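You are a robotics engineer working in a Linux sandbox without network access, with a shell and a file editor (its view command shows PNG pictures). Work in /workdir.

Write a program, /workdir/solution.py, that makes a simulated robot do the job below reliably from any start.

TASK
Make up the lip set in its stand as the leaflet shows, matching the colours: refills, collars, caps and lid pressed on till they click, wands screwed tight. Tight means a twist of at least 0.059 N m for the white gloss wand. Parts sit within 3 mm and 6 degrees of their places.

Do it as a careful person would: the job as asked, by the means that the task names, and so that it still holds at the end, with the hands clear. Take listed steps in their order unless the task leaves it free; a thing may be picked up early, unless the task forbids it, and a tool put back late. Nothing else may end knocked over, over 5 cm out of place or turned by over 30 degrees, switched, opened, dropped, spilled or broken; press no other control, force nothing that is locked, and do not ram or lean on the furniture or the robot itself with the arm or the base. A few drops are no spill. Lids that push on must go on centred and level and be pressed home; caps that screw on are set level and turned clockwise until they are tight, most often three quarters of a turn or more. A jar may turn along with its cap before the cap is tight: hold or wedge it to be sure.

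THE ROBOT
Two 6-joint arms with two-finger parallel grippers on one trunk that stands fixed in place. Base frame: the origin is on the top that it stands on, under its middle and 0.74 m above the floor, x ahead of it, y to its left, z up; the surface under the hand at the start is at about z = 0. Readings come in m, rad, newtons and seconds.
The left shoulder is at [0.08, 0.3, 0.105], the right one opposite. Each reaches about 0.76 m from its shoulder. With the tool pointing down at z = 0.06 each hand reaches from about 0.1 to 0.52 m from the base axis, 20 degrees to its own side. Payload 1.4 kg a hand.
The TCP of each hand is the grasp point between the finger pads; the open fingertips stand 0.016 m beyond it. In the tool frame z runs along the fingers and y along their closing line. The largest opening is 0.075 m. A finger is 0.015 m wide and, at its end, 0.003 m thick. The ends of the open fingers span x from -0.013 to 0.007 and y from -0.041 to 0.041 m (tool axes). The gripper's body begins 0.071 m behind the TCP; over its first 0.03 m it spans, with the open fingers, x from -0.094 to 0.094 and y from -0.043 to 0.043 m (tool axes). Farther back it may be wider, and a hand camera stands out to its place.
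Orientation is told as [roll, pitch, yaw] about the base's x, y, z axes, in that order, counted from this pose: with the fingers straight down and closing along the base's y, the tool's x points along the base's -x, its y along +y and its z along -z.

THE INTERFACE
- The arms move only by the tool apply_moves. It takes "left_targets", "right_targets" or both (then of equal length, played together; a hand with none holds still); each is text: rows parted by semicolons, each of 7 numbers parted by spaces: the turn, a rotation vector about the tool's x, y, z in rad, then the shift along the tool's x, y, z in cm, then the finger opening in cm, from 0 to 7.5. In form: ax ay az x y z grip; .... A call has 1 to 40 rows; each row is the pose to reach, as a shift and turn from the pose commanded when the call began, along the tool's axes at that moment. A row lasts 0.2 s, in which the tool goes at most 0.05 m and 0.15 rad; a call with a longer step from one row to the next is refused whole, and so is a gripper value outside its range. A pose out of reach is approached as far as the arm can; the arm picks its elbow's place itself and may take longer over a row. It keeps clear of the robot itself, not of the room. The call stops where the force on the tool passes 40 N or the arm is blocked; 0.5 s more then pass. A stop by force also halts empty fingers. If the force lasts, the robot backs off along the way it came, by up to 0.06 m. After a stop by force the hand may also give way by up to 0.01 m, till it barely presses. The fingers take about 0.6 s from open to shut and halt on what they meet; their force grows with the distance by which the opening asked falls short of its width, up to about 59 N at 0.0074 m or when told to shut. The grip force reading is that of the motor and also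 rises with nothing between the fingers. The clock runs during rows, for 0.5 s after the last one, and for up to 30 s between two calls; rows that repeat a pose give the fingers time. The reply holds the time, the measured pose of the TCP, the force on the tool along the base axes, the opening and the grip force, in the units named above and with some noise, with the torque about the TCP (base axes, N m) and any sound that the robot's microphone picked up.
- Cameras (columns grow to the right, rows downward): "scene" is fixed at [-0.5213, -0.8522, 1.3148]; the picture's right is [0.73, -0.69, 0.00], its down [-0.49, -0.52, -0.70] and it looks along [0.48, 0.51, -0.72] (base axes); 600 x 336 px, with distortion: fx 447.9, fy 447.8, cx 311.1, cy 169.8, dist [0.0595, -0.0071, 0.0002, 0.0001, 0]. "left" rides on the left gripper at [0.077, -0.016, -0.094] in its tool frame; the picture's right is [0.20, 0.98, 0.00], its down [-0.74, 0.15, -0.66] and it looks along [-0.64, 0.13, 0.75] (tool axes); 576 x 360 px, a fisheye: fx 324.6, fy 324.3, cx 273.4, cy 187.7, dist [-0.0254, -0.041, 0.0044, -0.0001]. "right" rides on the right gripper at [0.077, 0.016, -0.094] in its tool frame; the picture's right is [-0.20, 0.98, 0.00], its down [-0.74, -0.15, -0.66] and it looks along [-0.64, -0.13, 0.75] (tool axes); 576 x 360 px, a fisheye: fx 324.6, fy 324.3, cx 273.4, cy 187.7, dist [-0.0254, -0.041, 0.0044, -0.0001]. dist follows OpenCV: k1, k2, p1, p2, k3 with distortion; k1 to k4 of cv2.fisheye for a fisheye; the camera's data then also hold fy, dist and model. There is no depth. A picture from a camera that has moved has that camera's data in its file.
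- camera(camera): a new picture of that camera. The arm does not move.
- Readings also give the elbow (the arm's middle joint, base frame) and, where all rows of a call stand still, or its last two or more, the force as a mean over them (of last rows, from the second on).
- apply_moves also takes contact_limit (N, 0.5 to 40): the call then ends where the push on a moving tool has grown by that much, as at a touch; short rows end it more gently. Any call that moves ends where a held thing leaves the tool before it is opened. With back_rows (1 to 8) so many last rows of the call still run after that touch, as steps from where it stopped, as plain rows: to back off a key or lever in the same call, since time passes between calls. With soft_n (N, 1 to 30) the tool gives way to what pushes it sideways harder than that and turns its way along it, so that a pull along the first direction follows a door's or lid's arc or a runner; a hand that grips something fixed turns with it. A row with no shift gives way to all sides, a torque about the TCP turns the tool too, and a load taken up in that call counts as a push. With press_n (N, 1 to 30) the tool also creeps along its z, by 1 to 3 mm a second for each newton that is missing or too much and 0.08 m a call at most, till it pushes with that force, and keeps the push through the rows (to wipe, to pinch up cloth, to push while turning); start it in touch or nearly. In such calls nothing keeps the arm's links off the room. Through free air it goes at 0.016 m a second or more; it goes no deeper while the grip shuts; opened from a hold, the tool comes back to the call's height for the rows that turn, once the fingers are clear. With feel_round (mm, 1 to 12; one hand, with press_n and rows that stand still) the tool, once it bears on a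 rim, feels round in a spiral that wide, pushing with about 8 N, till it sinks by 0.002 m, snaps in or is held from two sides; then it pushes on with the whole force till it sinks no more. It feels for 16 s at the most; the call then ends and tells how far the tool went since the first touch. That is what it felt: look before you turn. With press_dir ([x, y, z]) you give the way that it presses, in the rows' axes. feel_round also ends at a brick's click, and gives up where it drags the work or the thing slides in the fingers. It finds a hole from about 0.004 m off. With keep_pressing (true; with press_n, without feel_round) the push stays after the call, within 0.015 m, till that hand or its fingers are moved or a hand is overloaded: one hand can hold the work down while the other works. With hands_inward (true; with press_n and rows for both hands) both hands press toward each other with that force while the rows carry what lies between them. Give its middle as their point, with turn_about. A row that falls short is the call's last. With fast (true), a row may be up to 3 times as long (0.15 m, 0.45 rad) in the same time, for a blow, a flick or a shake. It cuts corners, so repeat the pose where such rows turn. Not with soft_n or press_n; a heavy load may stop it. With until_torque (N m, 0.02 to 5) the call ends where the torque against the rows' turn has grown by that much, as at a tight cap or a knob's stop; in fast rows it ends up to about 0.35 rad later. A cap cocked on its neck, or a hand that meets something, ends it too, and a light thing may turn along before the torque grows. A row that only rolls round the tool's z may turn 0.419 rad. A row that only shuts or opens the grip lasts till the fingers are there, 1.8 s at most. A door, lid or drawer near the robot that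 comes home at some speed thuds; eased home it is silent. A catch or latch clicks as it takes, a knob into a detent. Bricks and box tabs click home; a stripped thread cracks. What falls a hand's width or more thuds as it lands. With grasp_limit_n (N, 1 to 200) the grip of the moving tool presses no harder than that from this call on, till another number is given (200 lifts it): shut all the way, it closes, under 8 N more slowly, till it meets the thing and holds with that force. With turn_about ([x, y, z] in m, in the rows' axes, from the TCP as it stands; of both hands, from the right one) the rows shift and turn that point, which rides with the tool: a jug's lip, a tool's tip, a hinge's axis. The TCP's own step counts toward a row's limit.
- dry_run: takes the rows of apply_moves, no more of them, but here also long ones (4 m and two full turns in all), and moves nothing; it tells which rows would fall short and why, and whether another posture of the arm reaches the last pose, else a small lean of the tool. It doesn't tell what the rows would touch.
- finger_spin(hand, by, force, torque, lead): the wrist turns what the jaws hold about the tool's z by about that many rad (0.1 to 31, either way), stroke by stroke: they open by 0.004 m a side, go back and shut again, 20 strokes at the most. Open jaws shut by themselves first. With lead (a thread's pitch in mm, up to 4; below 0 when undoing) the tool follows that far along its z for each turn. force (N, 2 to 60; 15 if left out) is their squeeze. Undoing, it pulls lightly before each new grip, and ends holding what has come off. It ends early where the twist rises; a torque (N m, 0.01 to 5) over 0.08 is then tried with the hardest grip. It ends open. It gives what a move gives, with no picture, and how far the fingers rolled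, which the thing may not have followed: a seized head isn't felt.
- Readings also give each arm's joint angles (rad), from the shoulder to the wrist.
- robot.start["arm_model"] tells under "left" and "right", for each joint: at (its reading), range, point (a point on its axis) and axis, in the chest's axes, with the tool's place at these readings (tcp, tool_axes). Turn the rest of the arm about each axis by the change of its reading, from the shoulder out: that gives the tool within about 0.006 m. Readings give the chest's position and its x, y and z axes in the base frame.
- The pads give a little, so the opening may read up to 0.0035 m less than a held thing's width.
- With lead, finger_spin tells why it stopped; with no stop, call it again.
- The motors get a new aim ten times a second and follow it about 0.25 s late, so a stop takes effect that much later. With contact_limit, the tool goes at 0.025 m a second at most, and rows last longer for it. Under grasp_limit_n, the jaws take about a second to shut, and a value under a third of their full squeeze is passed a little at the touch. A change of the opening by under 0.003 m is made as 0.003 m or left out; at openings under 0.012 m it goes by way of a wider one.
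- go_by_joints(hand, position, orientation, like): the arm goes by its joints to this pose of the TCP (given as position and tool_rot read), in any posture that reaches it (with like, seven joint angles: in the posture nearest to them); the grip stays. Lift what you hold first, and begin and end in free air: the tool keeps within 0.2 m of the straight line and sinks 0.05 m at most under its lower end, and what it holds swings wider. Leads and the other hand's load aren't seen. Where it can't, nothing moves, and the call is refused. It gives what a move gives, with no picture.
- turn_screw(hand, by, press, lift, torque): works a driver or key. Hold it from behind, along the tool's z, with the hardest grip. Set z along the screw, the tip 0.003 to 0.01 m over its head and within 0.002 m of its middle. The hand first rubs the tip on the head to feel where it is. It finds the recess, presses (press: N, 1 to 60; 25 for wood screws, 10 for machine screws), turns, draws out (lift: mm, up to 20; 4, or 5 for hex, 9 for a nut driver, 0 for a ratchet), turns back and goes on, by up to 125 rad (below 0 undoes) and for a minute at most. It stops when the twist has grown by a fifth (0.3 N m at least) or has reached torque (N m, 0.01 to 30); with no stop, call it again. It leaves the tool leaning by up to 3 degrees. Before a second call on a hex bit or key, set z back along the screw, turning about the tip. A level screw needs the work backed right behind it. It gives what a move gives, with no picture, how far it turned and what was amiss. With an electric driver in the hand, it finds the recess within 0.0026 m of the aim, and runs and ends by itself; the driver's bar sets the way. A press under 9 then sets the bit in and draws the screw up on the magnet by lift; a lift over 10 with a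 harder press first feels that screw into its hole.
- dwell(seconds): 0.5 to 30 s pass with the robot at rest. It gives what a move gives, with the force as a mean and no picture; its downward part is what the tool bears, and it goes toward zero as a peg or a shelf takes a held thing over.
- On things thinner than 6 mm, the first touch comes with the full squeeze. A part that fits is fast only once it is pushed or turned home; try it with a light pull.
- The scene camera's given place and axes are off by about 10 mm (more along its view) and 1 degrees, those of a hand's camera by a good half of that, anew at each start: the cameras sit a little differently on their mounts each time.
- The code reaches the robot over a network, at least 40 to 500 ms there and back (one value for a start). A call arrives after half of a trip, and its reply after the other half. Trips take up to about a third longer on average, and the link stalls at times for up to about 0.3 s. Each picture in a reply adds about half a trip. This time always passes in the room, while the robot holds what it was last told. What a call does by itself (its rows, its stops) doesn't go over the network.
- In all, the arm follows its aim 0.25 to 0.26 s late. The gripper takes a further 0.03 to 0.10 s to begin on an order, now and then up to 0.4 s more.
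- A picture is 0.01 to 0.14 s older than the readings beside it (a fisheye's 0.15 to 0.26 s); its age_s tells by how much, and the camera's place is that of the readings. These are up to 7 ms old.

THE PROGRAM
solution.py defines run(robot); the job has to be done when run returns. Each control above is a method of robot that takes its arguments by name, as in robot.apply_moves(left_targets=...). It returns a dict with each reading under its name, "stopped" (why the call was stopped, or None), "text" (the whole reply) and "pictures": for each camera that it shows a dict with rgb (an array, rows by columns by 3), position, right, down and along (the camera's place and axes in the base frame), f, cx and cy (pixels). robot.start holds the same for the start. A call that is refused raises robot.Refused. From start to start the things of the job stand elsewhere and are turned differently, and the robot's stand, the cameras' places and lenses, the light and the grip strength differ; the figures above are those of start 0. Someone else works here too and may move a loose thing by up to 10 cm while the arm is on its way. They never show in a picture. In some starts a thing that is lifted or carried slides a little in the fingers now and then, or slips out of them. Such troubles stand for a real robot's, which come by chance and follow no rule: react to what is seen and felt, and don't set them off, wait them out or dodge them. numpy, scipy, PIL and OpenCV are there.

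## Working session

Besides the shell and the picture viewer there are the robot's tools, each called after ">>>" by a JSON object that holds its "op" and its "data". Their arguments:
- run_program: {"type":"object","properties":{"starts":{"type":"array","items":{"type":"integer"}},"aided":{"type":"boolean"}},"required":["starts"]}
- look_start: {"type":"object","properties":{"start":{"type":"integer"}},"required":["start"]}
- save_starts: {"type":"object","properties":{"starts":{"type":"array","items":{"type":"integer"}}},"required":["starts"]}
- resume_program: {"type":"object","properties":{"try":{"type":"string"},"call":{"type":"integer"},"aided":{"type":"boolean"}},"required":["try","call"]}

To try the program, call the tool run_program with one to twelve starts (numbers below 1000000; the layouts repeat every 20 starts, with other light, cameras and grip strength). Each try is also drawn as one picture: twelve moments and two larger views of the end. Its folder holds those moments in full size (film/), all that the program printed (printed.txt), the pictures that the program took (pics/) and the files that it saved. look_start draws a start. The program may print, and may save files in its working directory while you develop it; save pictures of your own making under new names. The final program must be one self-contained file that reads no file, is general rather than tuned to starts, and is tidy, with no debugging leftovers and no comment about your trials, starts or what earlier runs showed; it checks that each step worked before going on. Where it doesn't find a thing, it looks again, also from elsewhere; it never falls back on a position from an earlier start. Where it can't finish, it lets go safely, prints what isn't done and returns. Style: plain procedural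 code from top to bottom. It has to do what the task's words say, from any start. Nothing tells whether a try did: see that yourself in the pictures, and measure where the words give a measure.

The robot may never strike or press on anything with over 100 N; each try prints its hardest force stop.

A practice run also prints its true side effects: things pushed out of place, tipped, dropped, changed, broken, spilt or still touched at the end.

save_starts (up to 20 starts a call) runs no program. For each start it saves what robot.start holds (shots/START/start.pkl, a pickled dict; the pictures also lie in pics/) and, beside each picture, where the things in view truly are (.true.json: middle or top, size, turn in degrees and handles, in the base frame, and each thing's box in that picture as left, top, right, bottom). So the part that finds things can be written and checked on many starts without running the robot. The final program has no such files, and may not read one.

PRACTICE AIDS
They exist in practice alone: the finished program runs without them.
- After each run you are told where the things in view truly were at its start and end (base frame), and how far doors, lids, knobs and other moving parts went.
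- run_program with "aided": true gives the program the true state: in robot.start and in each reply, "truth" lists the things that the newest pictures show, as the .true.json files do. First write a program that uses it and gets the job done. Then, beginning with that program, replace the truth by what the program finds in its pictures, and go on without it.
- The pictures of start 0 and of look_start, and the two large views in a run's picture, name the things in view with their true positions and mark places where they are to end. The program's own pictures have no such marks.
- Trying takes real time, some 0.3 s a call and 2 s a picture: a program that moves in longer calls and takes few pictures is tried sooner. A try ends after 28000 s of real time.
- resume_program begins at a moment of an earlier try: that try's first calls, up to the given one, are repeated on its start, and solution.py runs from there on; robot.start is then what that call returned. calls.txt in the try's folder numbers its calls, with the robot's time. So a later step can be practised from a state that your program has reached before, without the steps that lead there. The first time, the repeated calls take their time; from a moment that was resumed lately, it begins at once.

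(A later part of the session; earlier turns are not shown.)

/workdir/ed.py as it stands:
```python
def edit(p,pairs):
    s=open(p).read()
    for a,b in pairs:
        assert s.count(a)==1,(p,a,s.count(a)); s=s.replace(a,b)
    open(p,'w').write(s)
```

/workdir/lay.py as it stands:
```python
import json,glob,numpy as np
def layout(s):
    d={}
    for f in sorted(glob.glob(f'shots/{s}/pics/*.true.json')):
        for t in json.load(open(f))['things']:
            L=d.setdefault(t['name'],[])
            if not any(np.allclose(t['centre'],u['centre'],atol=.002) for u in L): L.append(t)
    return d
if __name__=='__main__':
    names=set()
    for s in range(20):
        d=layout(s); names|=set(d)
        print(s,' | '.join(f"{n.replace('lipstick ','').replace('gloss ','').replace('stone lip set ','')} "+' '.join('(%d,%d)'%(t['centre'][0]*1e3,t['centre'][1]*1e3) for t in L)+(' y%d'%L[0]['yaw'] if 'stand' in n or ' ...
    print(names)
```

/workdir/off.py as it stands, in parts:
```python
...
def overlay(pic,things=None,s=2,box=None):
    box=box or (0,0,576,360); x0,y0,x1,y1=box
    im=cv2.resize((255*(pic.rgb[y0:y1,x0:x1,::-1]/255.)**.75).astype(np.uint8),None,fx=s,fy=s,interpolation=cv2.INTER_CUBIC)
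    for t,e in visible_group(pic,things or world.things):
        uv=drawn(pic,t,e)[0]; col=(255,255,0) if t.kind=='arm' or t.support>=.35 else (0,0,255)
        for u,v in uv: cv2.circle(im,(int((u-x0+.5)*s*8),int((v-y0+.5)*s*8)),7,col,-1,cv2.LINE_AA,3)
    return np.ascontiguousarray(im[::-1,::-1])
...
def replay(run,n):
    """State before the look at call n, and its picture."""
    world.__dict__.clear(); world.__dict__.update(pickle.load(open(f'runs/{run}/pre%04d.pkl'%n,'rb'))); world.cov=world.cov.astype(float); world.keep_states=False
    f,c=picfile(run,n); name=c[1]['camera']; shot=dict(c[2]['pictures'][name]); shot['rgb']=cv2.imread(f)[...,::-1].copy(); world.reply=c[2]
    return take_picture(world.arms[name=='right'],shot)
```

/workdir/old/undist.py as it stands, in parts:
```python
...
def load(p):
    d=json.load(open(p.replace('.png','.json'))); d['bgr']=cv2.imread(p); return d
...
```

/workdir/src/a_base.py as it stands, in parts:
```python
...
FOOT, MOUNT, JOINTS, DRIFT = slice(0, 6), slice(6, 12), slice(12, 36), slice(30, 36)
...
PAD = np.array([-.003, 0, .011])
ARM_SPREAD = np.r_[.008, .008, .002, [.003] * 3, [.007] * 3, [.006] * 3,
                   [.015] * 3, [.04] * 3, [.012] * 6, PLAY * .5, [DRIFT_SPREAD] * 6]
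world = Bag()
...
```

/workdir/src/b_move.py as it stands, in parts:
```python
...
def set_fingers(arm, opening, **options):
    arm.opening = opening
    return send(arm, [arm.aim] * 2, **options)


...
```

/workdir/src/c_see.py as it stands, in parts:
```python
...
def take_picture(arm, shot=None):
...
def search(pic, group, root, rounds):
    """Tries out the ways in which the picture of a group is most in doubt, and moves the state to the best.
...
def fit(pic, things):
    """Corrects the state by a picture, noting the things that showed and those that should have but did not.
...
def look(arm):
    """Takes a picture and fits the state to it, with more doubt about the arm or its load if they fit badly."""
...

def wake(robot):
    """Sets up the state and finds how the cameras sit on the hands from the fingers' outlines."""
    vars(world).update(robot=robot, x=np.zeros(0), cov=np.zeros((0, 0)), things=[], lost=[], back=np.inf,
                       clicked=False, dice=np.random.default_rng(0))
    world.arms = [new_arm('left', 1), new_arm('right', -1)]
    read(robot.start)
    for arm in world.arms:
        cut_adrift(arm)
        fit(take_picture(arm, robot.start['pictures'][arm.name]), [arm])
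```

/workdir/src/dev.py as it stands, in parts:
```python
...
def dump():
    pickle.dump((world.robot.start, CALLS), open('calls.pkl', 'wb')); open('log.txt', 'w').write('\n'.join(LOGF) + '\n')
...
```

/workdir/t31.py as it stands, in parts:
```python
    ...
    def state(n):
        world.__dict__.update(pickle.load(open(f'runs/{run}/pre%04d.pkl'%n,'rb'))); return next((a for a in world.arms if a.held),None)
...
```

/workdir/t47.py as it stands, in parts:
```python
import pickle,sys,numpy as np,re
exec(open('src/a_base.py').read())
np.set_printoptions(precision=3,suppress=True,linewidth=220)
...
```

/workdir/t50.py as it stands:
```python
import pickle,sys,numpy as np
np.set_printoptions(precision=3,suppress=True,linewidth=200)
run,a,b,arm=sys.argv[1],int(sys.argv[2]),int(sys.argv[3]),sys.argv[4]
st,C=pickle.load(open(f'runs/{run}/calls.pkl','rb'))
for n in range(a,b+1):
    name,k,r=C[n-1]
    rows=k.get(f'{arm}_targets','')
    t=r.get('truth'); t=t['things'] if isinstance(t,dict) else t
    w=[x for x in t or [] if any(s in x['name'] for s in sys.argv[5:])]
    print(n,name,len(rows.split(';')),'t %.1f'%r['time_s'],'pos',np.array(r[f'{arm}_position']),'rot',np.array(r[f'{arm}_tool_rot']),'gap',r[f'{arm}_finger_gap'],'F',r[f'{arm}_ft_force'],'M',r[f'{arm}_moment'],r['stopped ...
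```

View /workdir/v/a.png

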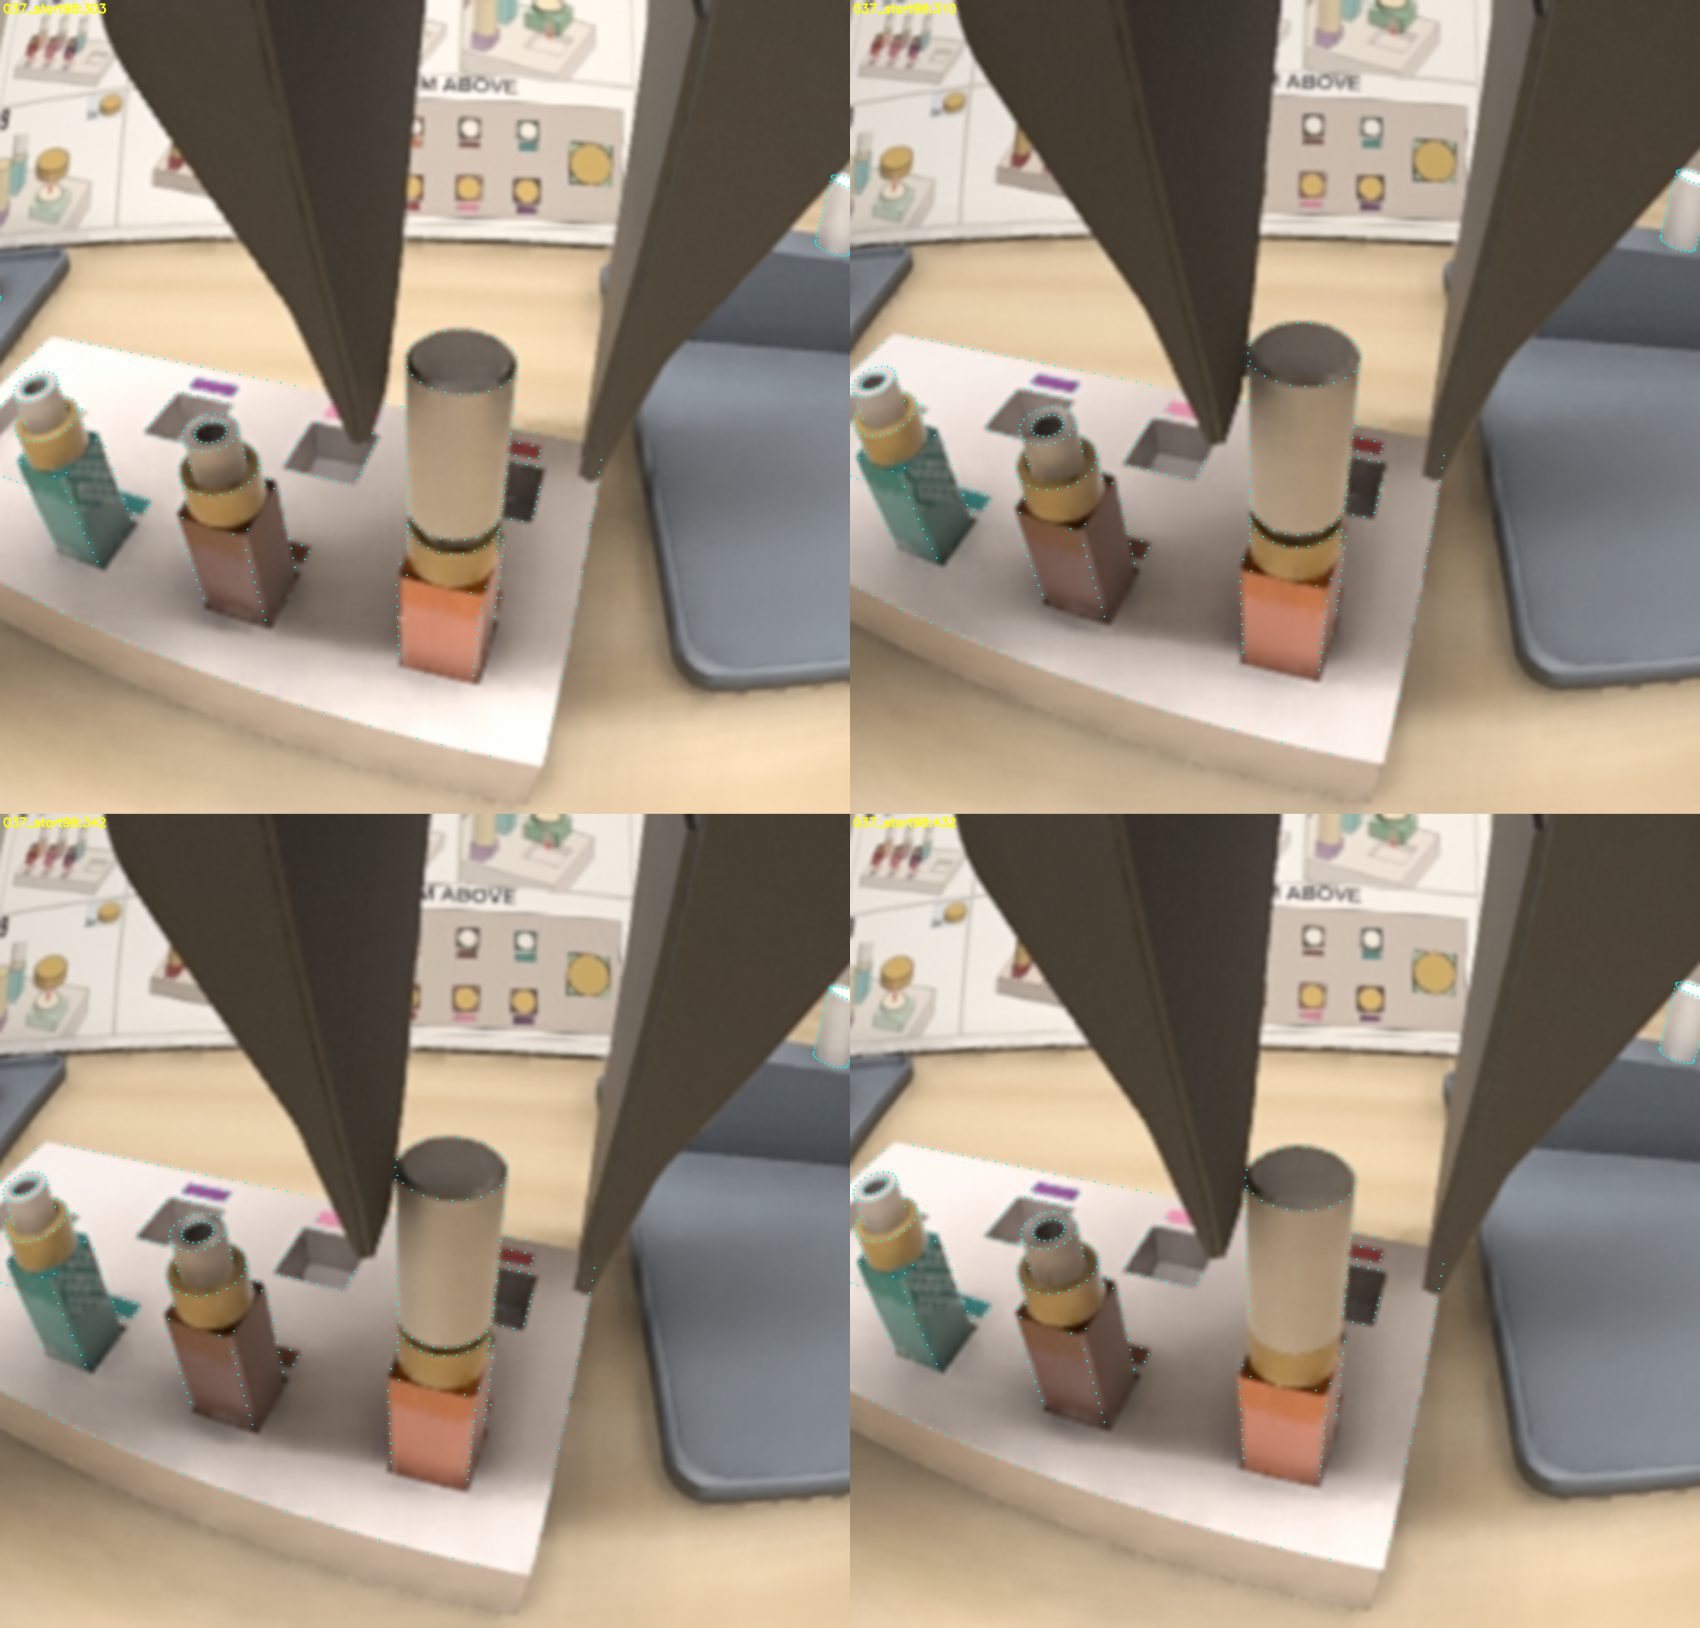

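```bash
cd /workdir && sed -i "s/    rows=k.get/    if name=='camera':\n        t=r.get('truth'); t=t['things'] if isinstance(t,dict) else t\n        print(n,'camera',[(x['name'],np.round(np.array(x['centre'])*1e3).astype(int).tolist(),x['yaw'],x['tilt']) for x in t or [] if any(s in x['name'] for s in sys.argv[5:])]); continue\n    rows=k.get/" t50.py && python t50.py 037_start98 299 345 left "orange gloss" | cut -c1-230
```

```text
299 camera [('orange gloss tube', [266, -80, 45], 166.0, 0)]
300 apply_moves 4 t 453.1 pos [ 0.251 -0.083  0.126] rot [-0.035 -0.213 -0.159] gap 0.0319 F [-1.2, 2.8, -2.7] M [-0.03, -0.02, -0.08] None [] []
301 apply_moves 4 t 454.5 pos [ 0.252 -0.083  0.127] rot [-0.037 -0.213 -0.154] gap 0.0319 F [-4.4, 7.0, -4.1] M [-0.06, -0.07, -0.04] None [] []
302 apply_moves 5 t 456.1 pos [ 0.252 -0.083  0.127] rot [-0.037 -0.213 -0.154] gap 0.0319 F [-4.2, 7.4, -5.2] M [-0.02, 0.02, 0.0] None [] []
303 camera [('orange gloss tube', [266, -80, 45], 166.0, 0)]
304 apply_moves 2 t 458.4 pos [ 0.252 -0.083  0.127] rot [-0.037 -0.213 -0.155] gap 0.016 F [-0.2, 1.0, 1.1] M [-0.06, 0.01, 0.01] None [] []
305 apply_moves 10 t 461.2 pos [ 0.253 -0.075  0.126] rot [-0.016 -0.222 -1.017] gap 0.016 F [1.5, -2.1, 2.6] M [0.07, -0.03, 0.12] None [] []
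306 apply_moves 9 t 463.9 pos [ 0.262 -0.072  0.125] rot [ 0.002 -0.211 -1.916] gap 0.016 F [-5.0, 7.8, -0.1] M [0.02, -0.11, 0.09] None [] []
307 apply_moves 1 t 464.8 pos [ 0.262 -0.072  0.126] rot [ 0.004 -0.213 -1.922] gap 0.016 F [2.4, -2.6, 2.5] M [0.1, -0.03, 0.02] None [] []
308 apply_moves 2 t 466.0 pos [ 0.261 -0.074  0.126] rot [ 0.002 -0.223 -1.922] gap 0.03 F [1.8, -1.4, 0.8] M [0.13, -0.05, 0.05] None [] []
309 apply_moves 21 t 471.0 pos [ 0.252 -0.085  0.125] rot [-0.039 -0.213 -0.157] gap 0.03 F [0.3, -0.8, 0.6] M [-0.03, 0.02, -0.06] None [] []
310 camera [('orange gloss tube', [266, -80, 45], 166.0, 0)]
311 apply_moves 4 t 472.7 pos [ 0.251 -0.084  0.125] rot [-0.033 -0.208 -0.154] gap 0.03 F [-1.3, 1.6, -0.5] M [-0.04, 0.02, 0.0] None [] []
312 apply_moves 4 t 474.1 pos [ 0.251 -0.084  0.125] rot [-0.037 -0.211 -0.153] gap 0.03 F [-1.2, 0.2, -1.1] M [-0.04, -0.04, 0.0] None [] []
313 apply_moves 4 t 475.5 pos [ 0.251 -0.085  0.125] rot [-0.038 -0.213 -0.154] gap 0.03 F [-0.1, 0.2, 0.1] M [0.0, 0.04, -0.01] None [] []
314 apply_moves 4 t 476.9 pos [ 0.251 -0.086  0.126] rot [-0.04  -0.214 -0.154] gap 0.03 F [0.6, 0.6, -1.6] M [0.01, -0.02, -0.01] None [] []
315 apply_moves 2 t 478.9 pos [ 0.252 -0.084  0.126] rot [-0.033 -0.213 -0.154] gap 0.0163 F [1.5, -2.6, 0.7] M [0.0, 0.07, -0.01] None [] []
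316 apply_moves 10 t 481.6 pos [ 0.253 -0.074  0.125] rot [-0.01  -0.216 -1.026] gap 0.0152 F [-1.0, 1.6, 1.1] M [-0.03, -0.09, 0.12] None [] []
317 apply_moves 9 t 483.2 pos [ 0.257 -0.066  0.125] rot [ 0.007 -0.193 -1.335] gap 0.0 F [-0.2, 0.8, -0.5] M [-0.09, 0.01, -0.09] stopped in row 4 (left hand): the held thing left the tool; the commanded pose is now the measured 
318 apply_moves 5 t 485.0 pos [ 0.261 -0.068  0.128] rot [ 0.014 -0.208 -1.876] gap 0.0 F [-4.0, 9.5, -4.4] M [-0.02, -0.1, 0.11] None [] []
319 apply_moves 2 t 486.2 pos [ 0.258 -0.066  0.128] rot [ 0.    -0.204 -1.887] gap 0.03 F [-1.4, 5.1, -2.1] M [0.09, 0.04, 0.12] None [] []
320 apply_moves 21 t 491.0 pos [ 0.253 -0.087  0.125] rot [-0.049 -0.215 -0.138] gap 0.03 F [0.4, -0.7, 0.6] M [0.0, -0.03, 0.02] None [] []
321 camera [('orange gloss tube', [266, -81, 45], 166.0, 1)]
322 apply_moves 4 t 492.8 pos [ 0.251 -0.085  0.125] rot [-0.04  -0.209 -0.14 ] gap 0.03 F [1.8, -3.0, 1.1] M [0.08, -0.01, 0.02] None [] []
323 apply_moves 4 t 494.2 pos [ 0.252 -0.086  0.124] rot [-0.042 -0.211 -0.14 ] gap 0.03 F [0.6, -2.4, 0.3] M [0.01, -0.05, 0.02] None [] []
324 apply_moves 4 t 495.6 pos [ 0.252 -0.085  0.125] rot [-0.043 -0.211 -0.141] gap 0.03 F [-0.1, -1.6, 0.5] M [-0.01, 0.02, -0.01] None [] []
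325 apply_moves 4 t 496.9 pos [ 0.252 -0.086  0.125] rot [-0.042 -0.213 -0.147] gap 0.03 F [0.7, 0.1, 0.3] M [0.04, 0.03, 0.0] None [] []
326 apply_moves 2 t 499.2 pos [ 0.252 -0.084  0.124] rot [-0.037 -0.211 -0.145] gap 0.0163 F [-1.7, 1.9, 0.1] M [-0.15, -0.02, 0.03] None [] []
327 apply_moves 10 t 502.0 pos [ 0.253 -0.075  0.124] rot [-0.017 -0.218 -1.028] gap 0.0167 F [0.5, 1.1, 1.2] M [-0.06, -0.05, 0.11] None [] []
328 apply_moves 9 t 504.4 pos [ 0.261 -0.073  0.123] rot [ 0.004 -0.214 -1.892] gap 0.0163 F [-4.4, 10.6, 0.5] M [0.0, -0.07, 0.1] None [] []
329 apply_moves 1 t 505.2 pos [ 0.262 -0.072  0.124] rot [ 0.005 -0.215 -1.911] gap 0.0163 F [-1.3, 5.8, 1.3] M [-0.04, -0.03, -0.02] None [] []
330 apply_moves 2 t 506.2 pos [ 0.261 -0.073  0.124] rot [ 0.002 -0.218 -1.911] gap 0.0304 F [-1.6, 4.9, -2.5] M [0.08, -0.07, 0.01] None [] []
331 apply_moves 21 t 511.0 pos [ 0.25  -0.086  0.124] rot [-0.042 -0.211 -0.147] gap 0.0304 F [-1.1, 1.6, -1.0] M [0.01, 0.0, 0.01] None [] []
332 camera [('orange gloss tube', [266, -80, 45], 166.0, 1)]
333 apply_moves 4 t 512.7 pos [ 0.251 -0.084  0.125] rot [-0.037 -0.209 -0.147] gap 0.0304 F [-1.3, 2.2, -2.1] M [-0.04, 0.03, 0.01] None [] []
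334 apply_moves 4 t 514.1 pos [ 0.251 -0.085  0.125] rot [-0.038 -0.213 -0.154] gap 0.0304 F [-0.6, -0.3, -0.4] M [-0.01, 0.03, -0.01] None [] []
335 apply_moves 4 t 515.5 pos [ 0.253 -0.086  0.125] rot [-0.045 -0.217 -0.15 ] gap 0.0304 F [1.3, -0.8, 0.1] M [0.0, 0.02, 0.04] None [] []
336 apply_moves 2 t 517.5 pos [ 0.253 -0.084  0.125] rot [-0.035 -0.216 -0.152] gap 0.0163 F [-0.6, 0.5, 0.3] M [-0.11, 0.01, 0.0] None [] []
337 apply_moves 10 t 520.4 pos [ 0.254 -0.076  0.125] rot [-0.014 -0.222 -1.042] gap 0.0163 F [1.5, -2.5, 3.5] M [0.06, -0.02, 0.1] None [] []
338 apply_moves 9 t 523.0 pos [ 0.262 -0.073  0.124] rot [ 0.005 -0.216 -1.918] gap 0.0163 F [-5.1, 10.5, 0.5] M [-0.02, -0.06, 0.07] None [] []
339 apply_moves 1 t 524.2 pos [ 0.262 -0.073  0.125] rot [ 0.007 -0.218 -1.92 ] gap 0.0163 F [-0.8, 0.3, 0.3] M [-0.02, -0.04, -0.03] None [] []
340 apply_moves 2 t 525.4 pos [ 0.263 -0.075  0.125] rot [ 0.01  -0.225 -1.92 ] gap 0.0304 F [0.8, 0.2, 0.7] M [0.11, -0.05, 0.0] None [] []
341 apply_moves 21 t 530.2 pos [ 0.251 -0.085  0.124] rot [-0.043 -0.217 -0.148] gap 0.0304 F [-4.0, 6.8, -4.4] M [-0.06, -0.03, -0.01] None [] []
342 camera [('orange gloss tube', [266, -80, 45], 166.0, 0)]
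343 apply_moves 4 t 531.9 pos [ 0.251 -0.085  0.124] rot [-0.039 -0.213 -0.153] gap 0.0304 F [-0.9, 2.8, -1.3] M [-0.04, -0.06, 0.01] None [] []
344 apply_moves 4 t 533.3 pos [ 0.251 -0.084  0.125] rot [-0.037 -0.213 -0.157] gap 0.0304 F [0.4, -1.1, -1.1] M [0.02, 0.03, 0.0] None [] []
345 apply_moves 2 t 535.4 pos [ 0.25  -0.082  0.125] rot [-0.03  -0.204 -0.157] gap 0.0 F [-1.2, 1.7, -0.9] M [0.0, -0.08, -0.04] stopped in row 2 (left hand): the held thing left the tool; the commanded pose is now the measured o
```

```bash
cd /workdir && cat > t51.py <<'EOF'
from off import *
ims=[]; x0,y0,x1,y1=map(int,sys.argv[1:5]); box=(576-x1,360-y1,576-x0,360-y0)
for a in sys.argv[5:]:
    run,n=a.split(':'); n=int(n); pic=replay(run,n); look(pic.arm,pic); arm=pic.arm
    sl=arm.slots; print(a,arm.name,'mount',world.x[sl][MOUNT]*1e3,'sd',np.sqrt(np.diag(world.cov)[sl][MOUNT])*1e3,'sup',getattr(arm,'support',None))
    im=overlay(pic,things=world.things+[arm],s=4,box=box); cv2.putText(im,a,(5,22),0,.7,(0,255,255),2); ims.append(im)
while len(ims)%2: ims.append(0*ims[0])
im=np.vstack([np.hstack(ims[i:i+2]) for i in range(0,len(ims),2)]); k=min(1,1700/im.shape[1]); cv2.imwrite('v/a.png',cv2.resize(im,None,fx=k,fy=k,interpolation=cv2.INTER_AREA))
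EOF
grep -B3 "  stroke" runs/037_start94/log.txt | grep look | head -3;  grep -B3 "  stroke" runs/037_start96/log.txt | grep look | head -3; grep "stroke plan" runs/037_*/log.txt | cut -c1-100 | grep -v start98
```

```text
[283 475s]       look right share 0.86  missing [] held  cpu 0.17
[286 479s]       look right share 0.87  missing [] held  cpu 0.16
[293 493s]       look right share 0.88  missing [] held  cpu 0.19
[323 521s]       look left share 0.81  missing [] held  cpu 0.19
[329 529s]       look left share 0.80  missing [] held  cpu 0.21
[340 549s]       look left share 0.82  missing [] held  cpu 0.24
runs/037_start115/log.txt:[390 648s] stroke plan left 2.94 24.00 0.00
runs/037_start115/log.txt:[530 899s] stroke plan right 4.73 28.00 0.00
runs/037_start115/log.txt:[652 1117s] stroke plan right 2.22 20.00 0.00
runs/037_start80/log.txt:[277 446s] stroke plan right 1.43 12.00 0.00
runs/037_start80/log.txt:[390 646s] stroke plan left 1.43 12.00 0.00
runs/037_start80/log.txt:[495 849s] stroke plan left 1.43 12.00 0.00
runs/037_start81/log.txt:[300 591s] stroke plan right 1.43 12.00 0.00
runs/037_start81/log.txt:[414 830s] stroke plan right 1.43 12.00 0.00
runs/037_start81/log.txt:[513 1041s] stroke plan right 1.43 12.00 0.00
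runs/037_start91/log.txt:[294 523s] stroke plan left 1.43 12.00 0.00
runs/037_start91/log.txt:[410 749s] stroke plan left 1.43 12.00 0.00
runs/037_start91/log.txt:[519 964s] stroke plan left 1.43 12.00 0.00
runs/037_start92/log.txt:[309 487s] stroke plan right 1.43 12.00 0.00
runs/037_start92/log.txt:[424 681s] stroke plan right 1.43 12.00 0.00
runs/037_start92/log.txt:[543 880s] stroke plan left 1.43 12.00 0.00
runs/037_start93/log.txt:[374 618s] stroke plan left 1.43 12.00 0.00
runs/037_start93/log.txt:[490 841s] stroke plan left 1.43 12.00 0.00
runs/037_start93/log.txt:[602 1059s] stroke plan right 1.43 12.00 0.00
runs/037_start94/log.txt:[279 469s] stroke plan right 1.47 12.00 0.00
runs/037_start94/log.txt:[391 665s] stroke plan right 1.45 12.00 0.00
runs/037_start94/log.txt:[503 860s] stroke plan right 1.44 12.00 0.00
runs/037_start96/log.txt:[318 514s] stroke plan left 1.44 12.00 0.00
runs/037_start96/log.txt:[441 728s] stroke plan left 1.43 12.00 0.00
runs/037_start96/log.txt:[563 946s] stroke plan left 1.43 12.00 0.00
runs/037_start97/log.txt:[288 448s] stroke plan left 1.43 12.00 0.00
runs/037_start97/log.txt:[407 664s] stroke plan left 1.43 12.00 0.00
runs/037_start97/log.txt:[521 869s] stroke plan left 1.43 12.00 0.00
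```

```bash
cd /workdir && python t51.py 120 0 476 260 037_start98:303 037_start96:329 037_start98:9 037_start96:9
```

```text
037_start98:303 left mount [ 2.5   2.87  8.32 -0.91 -3.24  8.67] sd [2.55 3.73 1.92 0.54 0.28 0.39] sup 0.60674155
037_start96:329 left mount [-3.44  0.77 -8.78  2.67 -2.01 -0.57] sd [1.59 3.25 1.64 0.47 0.17 0.35] sup 0.9101124
037_start98:9 left mount [-0.94  2.13  8.89 -0.8  -3.61  8.48] sd [2.95 4.19 1.96 0.6  0.32 0.4 ] sup 0.60674155
037_start96:9 left mount [-3.51 -0.16 -8.07  2.85 -2.   -0.56] sd [1.77 3.69 1.83 0.54 0.19 0.39] sup 0.9101124
```

View /workdir/v/a.png

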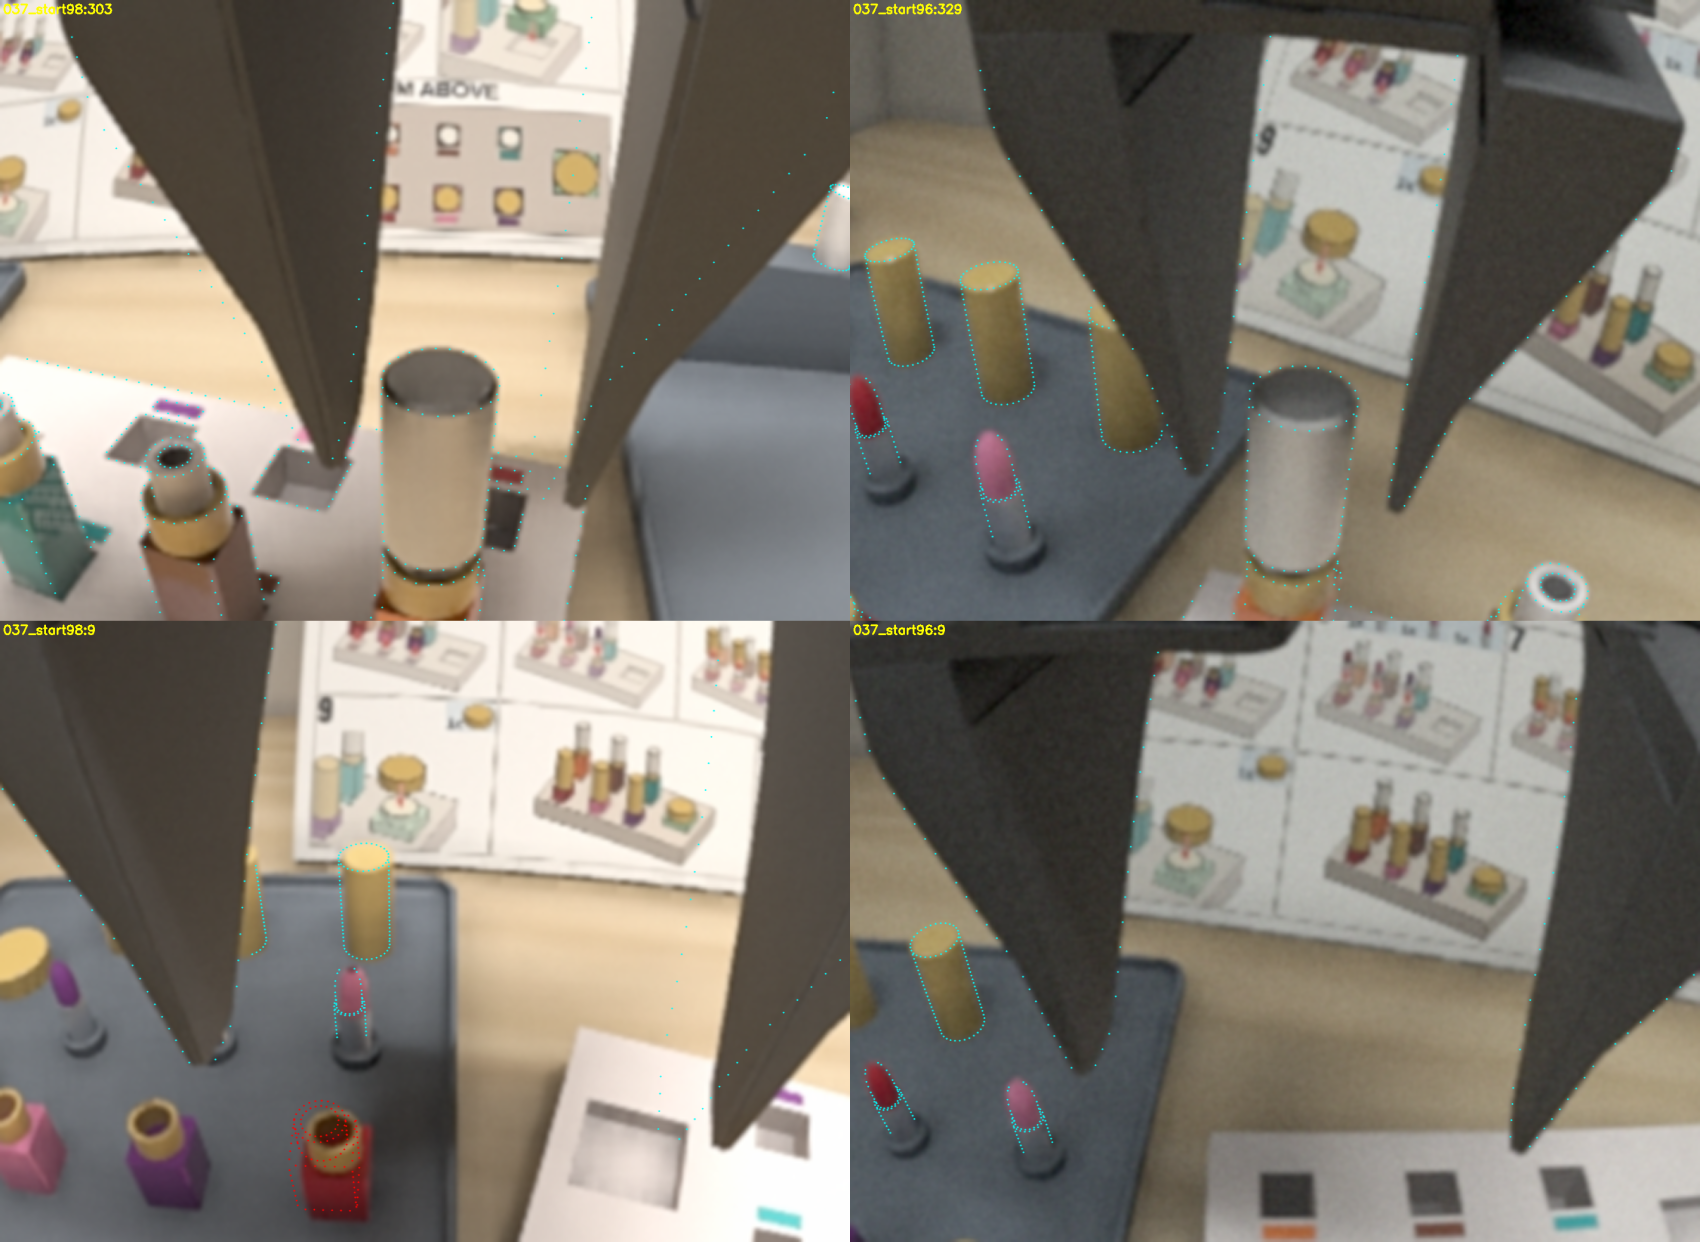

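```bash
cd /workdir && cat > t52.py <<'EOF'
from off import *
import re
seen={}
for f in sorted(glob.glob('runs/*/calls.pkl')):
    s=int(re.search(r'start(\d+)',f).group(1))
    if s in seen: continue
    try: st,C=pickle.load(open(f,'rb'))
    except Exception as e: continue
    if st.get('time_s',1)==0 and 'pictures' in st and 'left' in st['pictures']: seen[s]=st
for f in glob.glob('shots/*/start.pkl'):
    s=int(f.split('/')[1]); seen.setdefault(s,pickle.load(open(f,'rb')))
pickle.dump(seen,open('allstarts.pkl','wb'))
print(len(seen))
EOF
python t52.py; cat > t53.py <<'EOF'
from off import *
S=pickle.load(open('allstarts.pkl','rb')); R=[]
for s,st in sorted(S.items()):
    t0=time.process_time(); wake(Bag(start=st))
    for a in world.arms: R.append((a.support,s,a.name,world.x[a.slots][MOUNT]*1e3,time.process_time()-t0))
R.sort(key=lambda r:r[0])
for r in R[:14]: print('%.2f'%r[0],*r[1:])
print('quantiles',np.quantile([r[0] for r in R],[0,.05,.25,.5,1]),len(R)); M=np.array([r[3] for r in R]); print('mean',M.mean(0),'sd',M.std(0),'max',abs(M).max(0))
EOF
python t53.py
```

```text
67
0.61 98 left [-2.67  3.23  8.63 -0.95 -3.79  8.49] 0.23069375899999933
0.86 12 right [ 6.68 -2.14 -0.06 -1.64 -4.46  0.39] 0.21571361999999983
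0.87 15 left [ 2.59 -2.33 -8.24 -2.8  -0.45  2.87] 0.2224367349999996
0.87 9 right [-1.45  1.36 -1.74  0.55  3.66 -0.5 ] 0.20720453900000013
0.87 22 right [ 4.35 -1.83  4.36  3.4   4.2  -3.23] 0.22333495499999945
0.87 95 left [  3.79  -9.45 -17.74   2.69   5.74  -1.82] 0.22642979699999977
0.88 52 right [-1.96  4.3   1.01  7.98 -1.03 -3.42] 0.2174579829999992
0.88 66 right [-6.69  4.48  4.94  4.44  3.35  0.62] 0.23196811899999936
0.88 5 right [-4.87 -2.89 -1.11 -1.12 -1.48 -7.07] 0.21492642299999987
0.89 93 right [-1.78  2.53  7.59 -1.17  2.01 17.52] 0.22230820499999915
0.89 92 right [-2.16 -0.2  -3.64 -1.79 -1.97 -1.01] 0.23217222899999967
0.89 9 left [ 4.2  -3.52 -1.57 -3.91 -4.   -0.77] 0.20719797900000003
0.90 35 left [-6.83 -4.71 -1.41 -4.33 -7.18  0.1 ] 0.22374276599999998
0.90 54 right [-4.37  0.67  5.68  3.78 -0.32  1.77] 0.21674949300000002
quantiles [0.61 0.88 0.92 0.95 1.  ] 134
mean [ 0.22  1.95  0.67 -0.53  0.06  0.91] sd [6.06 3.82 5.87 3.54 3.73 6.62] max [15.14 14.54 17.74 10.32 10.35 19.7 ]
```

```bash
cd /workdir && cat ed.py && python - <<'EOF'
from ed import edit
edit('src/c_see.py',[('''def wake(robot):
    """Sets up the state and finds how the cameras sit on the hands from the fingers' outlines."""
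''','''def find_camera(arm):
    """Finds how the camera sits on the hand from the fingers' outlines; if they fit badly, at other openings too."""
    x, cov, trials = world.x, world.cov, []
    pic = take_picture(arm, world.robot.start['pictures'][arm.name])
    for opening in (.055, .065, .075):
        for depth in (0, -.012, .012):
            world.x, world.cov = x.copy(), cov.copy()
            world.x[arm.slots][MOUNT][5] = depth
            fit(pic, [arm])
            trials.append((arm.support, world.x, world.cov))
        arm.support, world.x, world.cov = max(trials, key=lambda trial: trial[0])
        if arm.support > .8:
            return
        set_fingers(arm, opening)
        pic = take_picture(arm)


def wake(robot):
    """Sets up the state."""
'''),('''        fit(take_picture(arm, robot.start['pictures'][arm.name]), [arm])
''','''        find_camera(arm)
''')])
edit('src/a_base.py',[('[.007] * 3, [.006] * 3,','[.007] * 3, .005, .005, .008,')])
EOF
python t53.py; awk '/==== gold collar/{f=1} f' runs/037_start95/log.txt | grep -v "look right\|look left" | cut -c1-190 | head -120
```

```text
def edit(p,pairs):
    s=open(p).read()
    for a,b in pairs:
        assert s.count(a)==1,(p,a,s.count(a)); s=s.replace(a,b)
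    open(p,'w').write(s)
0.86 12 right [ 6.87 -2.   -0.21 -1.67 -4.42  0.32] 0.4441427889999998
0.87 15 left [ 2.72 -2.4  -8.14 -2.79 -0.43  2.86] 0.4221686920000005
0.87 9 right [-1.57  0.99 -1.59  0.6   3.65 -0.48] 0.41933139299999933
0.87 22 right [ 4.18 -1.85  4.48  3.41  4.18 -3.2 ] 0.44881221300000007
0.87 95 left [  3.72  -9.28 -17.8    2.67   5.73  -1.83] 0.3975142930000004
0.88 52 right [-1.97  4.75  0.73  7.91 -1.02 -3.43] 0.4280737030000026
0.88 66 right [-6.79  5.54  4.5   4.28  3.36  0.53] 0.43413925800000186
0.88 5 right [-4.9  -3.06 -1.08 -1.09 -1.49 -7.04] 0.42916436599999974
0.89 93 right [-1.6   2.1   7.68 -1.1   1.99 17.64] 0.45379230500000034
0.89 9 left [ 4.23 -3.68 -1.5  -3.89 -3.99 -0.81] 0.41932726299999956
0.90 35 left [-6.71 -5.05 -1.19 -4.28 -7.17  0.08] 0.4306442070000003
0.90 8 right [-2.72 -2.36 12.65  2.98  0.5   3.46] 0.4019128740000002
0.90 54 right [-4.44  0.4   5.78  3.82 -0.32  1.81] 0.4487623819999982
0.90 10 right [ 8.68  6.8   5.07 -0.92 -6.59  0.9 ] 0.42450138299999995
quantiles [0.86 0.88 0.93 0.95 1.  ] 134
mean [ 0.32  2.    0.67 -0.51  0.06  1.02] sd [6.15 3.91 5.87 3.53 3.72 6.87] max [15.25 14.65 17.8  10.29 10.34 22.66]
[183 360s] ==== gold collar orange tube right tilt 32.00 cost 4.10 spot None
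[190 372s] pick h 17.30 miss [-0.32  5.13  4.57 -0.4  -0.33  0.83] sup 0.91
[194 378s] pick h 3.00 miss [-1.23  1.4  -0.08  1.53 -0.31 -0.32] sup 0.96
[196 381s] closed gap 16.80 force 27.50
[197 383s] checkpoint 197
[201 391s] over [  -6.3  -165.29   -7.58    0.7    -3.56   21.08] in hand [-1.12 -1.89 -0.03  0.33 -0.08 -0.27] sup 0.74 0.77
[208 402s]   hover [  -8.95 -145.62   -2.77   -1.25   -0.67    6.  ] sup 0.72 0.71 ERR [ 1.2   0.55 -0.05] tilt 9
[209 406s]    slid [  -9.06 -136.67   -4.79    3.2    -1.17   -7.14] [-5.5, -3.6, 1.2]
[210 409s]    righted [  2.5   12.08   2.15   0.8   -0.2  -14.11] [-7.5, -4.5, -3.7]
[211 409s]    seen [  1.78  15.58   4.66  -1.49   0.24 -14.22] 0.82 0.70 ERR [-0.76 -0.67 -0.24] tilt 2
[211 409s] ENTERED gold collar 0
[212 410s]    sink F 1.50 short 2.13 off [ 0.92 -3.89  0.54  1.51  0.31] F [7.3, 5.8, 5.5] None  
[213 412s]    sink F 1.50 short 1.82 off [ -0.73 -13.04  -0.47   2.42   0.41] F [5.8, 4.1, 6.9] None  
[214 413s]    sink F 3.00 short 0.77 off [ -0.71 -10.05  -1.5    2.01  -0.09] F [3.3, 3.1, 9.2] None  
[215 414s]    sink F 3.00 short 0.79 off [ -0.74 -11.06  -0.5    2.07   0.14] F [4.8, 3.1, 10.0] None  
[216 415s]    sink F 6.00 short -0.00 off [ -0.74 -11.08  -0.5    2.01   0.05] F [3.4, 3.1, 11.2] None  
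[217 416s]    sink F 9.00 short -0.71 off [ -2.44 -10.11  -0.58   1.52  -0.11] F [-0.4, -0.1, 13.1] None  
[218 418s]    sink F 12.00 short -1.75 off [-2.42 -8.11 -0.59  1.11  0.05] F [0.2, 1.3, 17.7] None  
[219 419s]    sink F 12.00 short -2.21 off [ -2.42 -10.15  -0.58   1.43   0.07] F [0.2, 0.1, 17.5] None  
[220 420s]    sink F 15.00 short -4.30 off [-2.43 -5.15 -0.62  1.19 -0.33] F [-0.4, -1.6, 21.0] None  
[221 421s]    sink F 15.00 short -4.08 off [-2.43 -6.16 -0.62  1.21 -0.33] F [-1.8, -1.2, 17.0] None  
[222 422s]    sink F 18.00 short -6.79 off [-4.15  0.78  0.27 -1.26 -0.17] F [0.7, 0.3, 21.7] None  
[223 423s]    sink F 18.00 short -7.14 off [-2.48 -1.26  1.32 -1.13 -0.36] F [-0.5, -0.4, 23.3] None  
[224 424s]    sink F 21.00 short -11.76 off [-4.15 10.76  0.2  -2.59 -0.44] F [-0.3, 0.4, 25.3] None  
[225 426s]    sink F 21.00 short -10.90 off [-2.45  3.64  1.26 -2.48 -0.28] F [-0.8, -0.3, 25.7] None  
[226 427s]    sink F 24.00 short -13.85 off [-5.8  11.64 -0.88 -3.44 -0.47] F [-2.4, -2.8, 28.0] None  
[227 428s]    sink F 24.00 short -0.63 off [  1.85 -29.64  -0.87   3.38  -0.19] F [1.2, 1.2, 4.9] None  
[228 430s]    sink F 27.00 short 1.59 off [-2.35 -4.78  1.23 -2.39  0.23] F [-7.0, -5.0, -3.2] None  
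[229 431s]    sink F 30.00 short 0.13 off [-0.54 11.09  0.12 -1.67 -0.14] F [-8.9, -5.8, -3.1] None  
[230 432s]    sink F 30.00 short -0.09 off [-4.01  1.98  2.07 -0.1   0.49] F [8.9, 6.6, 6.0] None  
[231 433s]    sink F 33.00 short -1.40 off [-0.56  2.95  0.15 -0.18 -0.74] F [0.6, 1.4, 5.3] None  
[232 434s]    sink F 33.00 short -1.40 off [-3.95  2.94  0.05 -0.26 -0.07] F [-0.4, -0.7, 4.2] None  
[233 435s]    sink F 36 short -2.10 off [-2.27  8.93  1.05 -1.32 -0.18] F [-5.3, -3.1, 5.3] None  
[234 438s]    eased 141.76 [6.0, 4.0, 3.6]
[234 438s] SETBACK the gold collar did not click
[234 438s] checkpoint 234
[250 477s] put down [ 159.42 -389.59    4.32    6.81   -2.85  181.53]
[250 477s] SETBACK the gold collar does not come down
[250 477s] checkpoint 250
[266 514s] put down [ 181.94 -390.75  -12.82  -43.43  -31.88  326.59]
[266 514s] SETBACK the gold collar does not come down
[266 514s] checkpoint 266
[282 551s] put down [ 181.35 -383.47  -16.65  -39.39  -30.23  316.23]
[282 551s] SETBACK the gold collar does not come down
[282 551s] checkpoint 282
[298 591s] put down [ 297.69 -257.38   10.95   23.98   25.07  109.72]
[298 591s] SETBACK the gold collar does not come down
[298 591s] checkpoint 298
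[300 597s] SETBACK the right arm was stopped: out of reach
[300 597s] checkpoint 300
[303 601s] SETBACK the white wand is not where it was
[303 601s] checkpoint 303
[305 606s] view right [ 0.36 -0.25  0.17] known 21 unsure ['white wand']
[307 610s] view right [ 0.31 -0.26  0.17] known 17 unsure ['white stand']
[309 613s] view right [ 0.29 -0.19  0.17] known 21 unsure ['white stand']
[311 617s] view right [ 0.29 -0.19  0.17] known 21 unsure []
[322 635s] put down [-2.11 -2.9   3.03  1.03  0.31  1.66]
[326 639s] ==== gold collar orange tube right tilt 32.00 cost 4.10 spot None
[331 648s] pick h 17.30 miss [-8.47 -1.2   0.34 -4.3   0.4  -0.03] sup 0.93
[333 650s] pick h 3.00 miss [-0.72 -4.13 -3.9  -0.5  -0.3  -0.24] sup 0.91
[335 654s] closed gap 16.60 force 28.20
[336 656s] checkpoint 336
[340 663s] over [  -1.37 -146.4    -1.06   -0.67   -1.88   17.11] in hand [ 4.62  8.79  0.01  0.22 -0.01  0.26] sup 0.67 0.73
[344 670s]   hover [  12.   -144.14    5.06   -1.09   -0.45    5.53] sup 0.67 0.65 ERR [ 1.5  -0.64  0.47] tilt 9
[345 674s]    slid [  12.05 -146.22    5.41    3.94   -0.41   -2.39] [-2.6, -1.9, 2.7]
[346 677s]    righted [-4.28  9.39  3.02  1.61 -2.1  -5.23] [-3.5, -2.8, -0.3]
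[347 677s]    seen [ 0.35 29.62 -1.52 -1.86 -0.36 -6.39] 0.61 0.75 ERR [-0.56 -0.21  0.57] tilt 0
[347 677s] ENTERED gold collar 0
[348 679s]    sink F 1.50 short 1.68 off [ 1.38 14.97  2.93  0.46  0.38] F [9.5, 6.4, 5.3] None  
[349 680s]    sink F 1.50 short 1.43 off [ 0.14 -6.51  1.65  1.59 -0.63] F [6.2, 5.0, 6.9] None  
[350 681s]    sink F 3.00 short 0.39 off [  0.22 -10.58   2.82   2.22   0.09] F [3.5, 2.8, 8.0] None  
[351 682s]    sink F 3.00 short 0.30 off [ -1.38 -10.66  -0.26   2.22  -0.46] F [3.4, 3.1, 8.2] None  
[352 684s]    sink F 6.00 short -0.32 off [-1.46 -9.66  1.75  1.97 -0.27] F [4.1, 2.7, 11.5] None  
[353 685s]    sink F 9.00 short -1.32 off [-1.49 -9.68  1.8   2.02 -0.7 ] F [2.9, 2.9, 14.6] None  
[354 686s]    sink F 12.00 short -2.52 off [-3.13 -9.77  0.77  1.93 -0.54] F [1.0, 0.2, 14.8] None  
[355 687s]    sink F 12.00 short -3.12 off [-1.5  -9.74  1.92  1.78 -0.39] F [0.3, 0.2, 16.5] None  
[356 688s]    sink F 15.00 short -4.56 off [-3.27 -6.81  0.84  0.85 -1.4 ] F [-2.6, -2.2, 16.6] None  
[357 689s]    sink F 15.00 short -4.66 off [-3.28 -6.81  2.88  1.23 -0.27] F [-1.2, -1.0, 18.7] None  
[358 690s]    sink F 18.00 short -7.67 off [-3.48  0.12  0.97 -1.32 -1.33] F [-1.2, 0.0, 22.7] None  
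[359 692s]    sink F 18.00 short -7.95 off [-3.45 -1.91  3.06 -1.34 -0.24] F [-1.7, -1.5, 23.0] None  
[360 693s]    sink F 21.00 short -11.15 off [-3.64  5.08  1.06 -2.6  -1.43] F [-0.9, 0.2, 24.8] None  
[361 694s]    sink F 21.00 short -13.32 off [-3.71  9.08  1.07 -2.8  -0.82] F [0.2, -0.3, 25.7] None  
[362 695s]    sink F 21.00 short -14.02 off [-3.72  9.07  1.1  -2.78 -0.97] F [-0.9, -0.8, 25.3] None  
[363 696s]    sink F 24.00 short -14.72 off [-4.62  9.02  2.62 -3.19 -0.52] F [-1.1, -0.3, 29.6] None  
[364 697s]    sink F 27.00 short -2.00 off [  0.62 -33.23   1.04   3.04  -0.32] F [-3.5, -1.9, 2.5] stopped in row 2 (right hand): the arm was blocked (hand on something outside); the comman
[365 700s]    sink F 30.00 short -2.37 off [  0.03 -12.39   1.37   2.7   -0.57] F [-0.7, -0.8, 3.9] stopped in row 6 (right hand): the arm was blocked (hand on something outside); the comman
[366 702s]    sink F 33.00 short -2.35 off [ -1.54 -19.57   2.52   2.62  -0.68] F [-2.4, -1.3, 3.3] stopped in row 6 (right hand): the arm was blocked (hand on something outside); the comman
[367 704s]    sink F 36 short -4.83 off [-1.74 -7.6  -1.48  0.6  -1.18] F [-1.5, -0.8, 4.0] stopped in row 6 (right hand): the arm was blocked (hand on something outside); the commanded pose
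[368 707s]    eased -1.18 [-6.9, -3.5, -0.5]
[368 707s] SETBACK the gold collar did not click
[368 707s] checkpoint 368
[372 716s] SETBACK the white wand is not where it was
[372 716s] checkpoint 372
[374 723s] view right [ 0.36 -0.25  0.17] known 21 unsure ['white wand']
[376 726s] view right [ 0.31 -0.26  0.17] known 21 unsure []
[382 738s] put down [ 1.15 -8.74 -2.49  2.1  -0.42  1.81]
[386 742s] ==== gold collar orange tube right tilt 32.00 cost 4.10 spot None
[390 751s] pick h 17.30 miss [  6.8  -12.45   0.16  -3.44   0.98  -1.55] sup 0.94
[392 753s] pick h 3.00 miss [ 0.18  1.45  2.97 -0.33  0.4   0.14] sup 0.82
[395 758s] closed gap 16.80 force 28.70
[396 760s] checkpoint 396
[400 768s] over [ -2.38 -67.01   1.48  -0.37  -0.99  10.45] in hand [-5.48 -7.19  0.14  1.22  0.06 -0.13] sup 0.56 0.63
[406 777s]   hover [  -0.83 -141.05   -1.59   -1.24   -0.2     4.51] sup 0.61 0.73 ERR [ 71.81 271.97  83.44] tilt 0
[407 782s]    slid [  -0.93 -141.16   -3.3     3.91   -0.32   -4.59] [-4.5, -4.1, 1.3]
[408 784s]    righted [ -1.3   12.47   0.     1.03  -0.28 -10.72] [-2.0, -1.9, -1.1]
[409 784s]    seen [  0.28  19.36   1.8   -1.59   0.41 -11.02] 1.00 0.69 ERR [ 72.2  273.07  67.93] tilt 0
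[409 784s] ENTERED gold collar 0
[410 786s]    sink F 1.50 short 1.97 off [ 0.27  5.73  2.79 -0.81  0.29] F [9.2, 5.8, 2.7] None  
[411 787s]    sink F 1.50 short 1.77 off [ -0.46 -11.53   2.6    2.13  -0.28] F [7.3, 6.1, 5.7] None  
[412 788s]    sink F 3.00 short 0.73 off [-0.53 -9.52  4.59  1.86 -0.09] F [2.8, 2.0, 6.7] None  
[413 789s]    sink F 3.00 short 0.47 off [ -1.25 -11.6    1.13   1.97  -0.05] F [6.1, 4.1, 9.2] None  
[414 790s]    sink F 6.00 short -0.48 off [-0.45 -8.59  0.66  1.78 -0.57] F [0.6, 0.1, 10.3] None  
[415 791s]    sink F 9.00 short -0.87 off [-0.47 -9.62  2.72  1.41  0.26] F [2.9, 1.9, 13.4] None  
[416 793s]    sink F 12.00 short -2.26 off [-3.82 -9.72 -0.38  1.26 -0.87] F [-0.2, -0.7, 16.3] None  
[417 794s]    sink F 12.00 short -2.13 off [ -2.18 -11.72   3.74   1.44   0.36] F [0.6, 1.0, 16.6] None  
[418 795s]    sink F 15.00 short -3.79 off [-3.88 -7.75  0.65  0.81 -0.92] F [-0.2, 0.4, 19.0] None  
[419 796s]    sink F 15.00 short -3.86 off [-2.17 -9.74  1.77  1.26 -0.19] F [-1.4, -1.7, 17.9] None  
[420 797s]    sink F 18.00 short -8.43 off [-3.91  0.21 -1.3  -1.19 -0.92] F [0.3, 0.2, 22.4] None  
[421 798s]    sink F 18.00 short -8.54 off [-2.26 -4.86  1.9  -1.07 -0.51] F [-0.3, 0.2, 23.5] None  
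[422 800s]    sink F 21.00 short -11.10 off [-4.05  4.15  1.8  -2.15 -0.32] F [-1.8, -2.2, 24.1] None  
```

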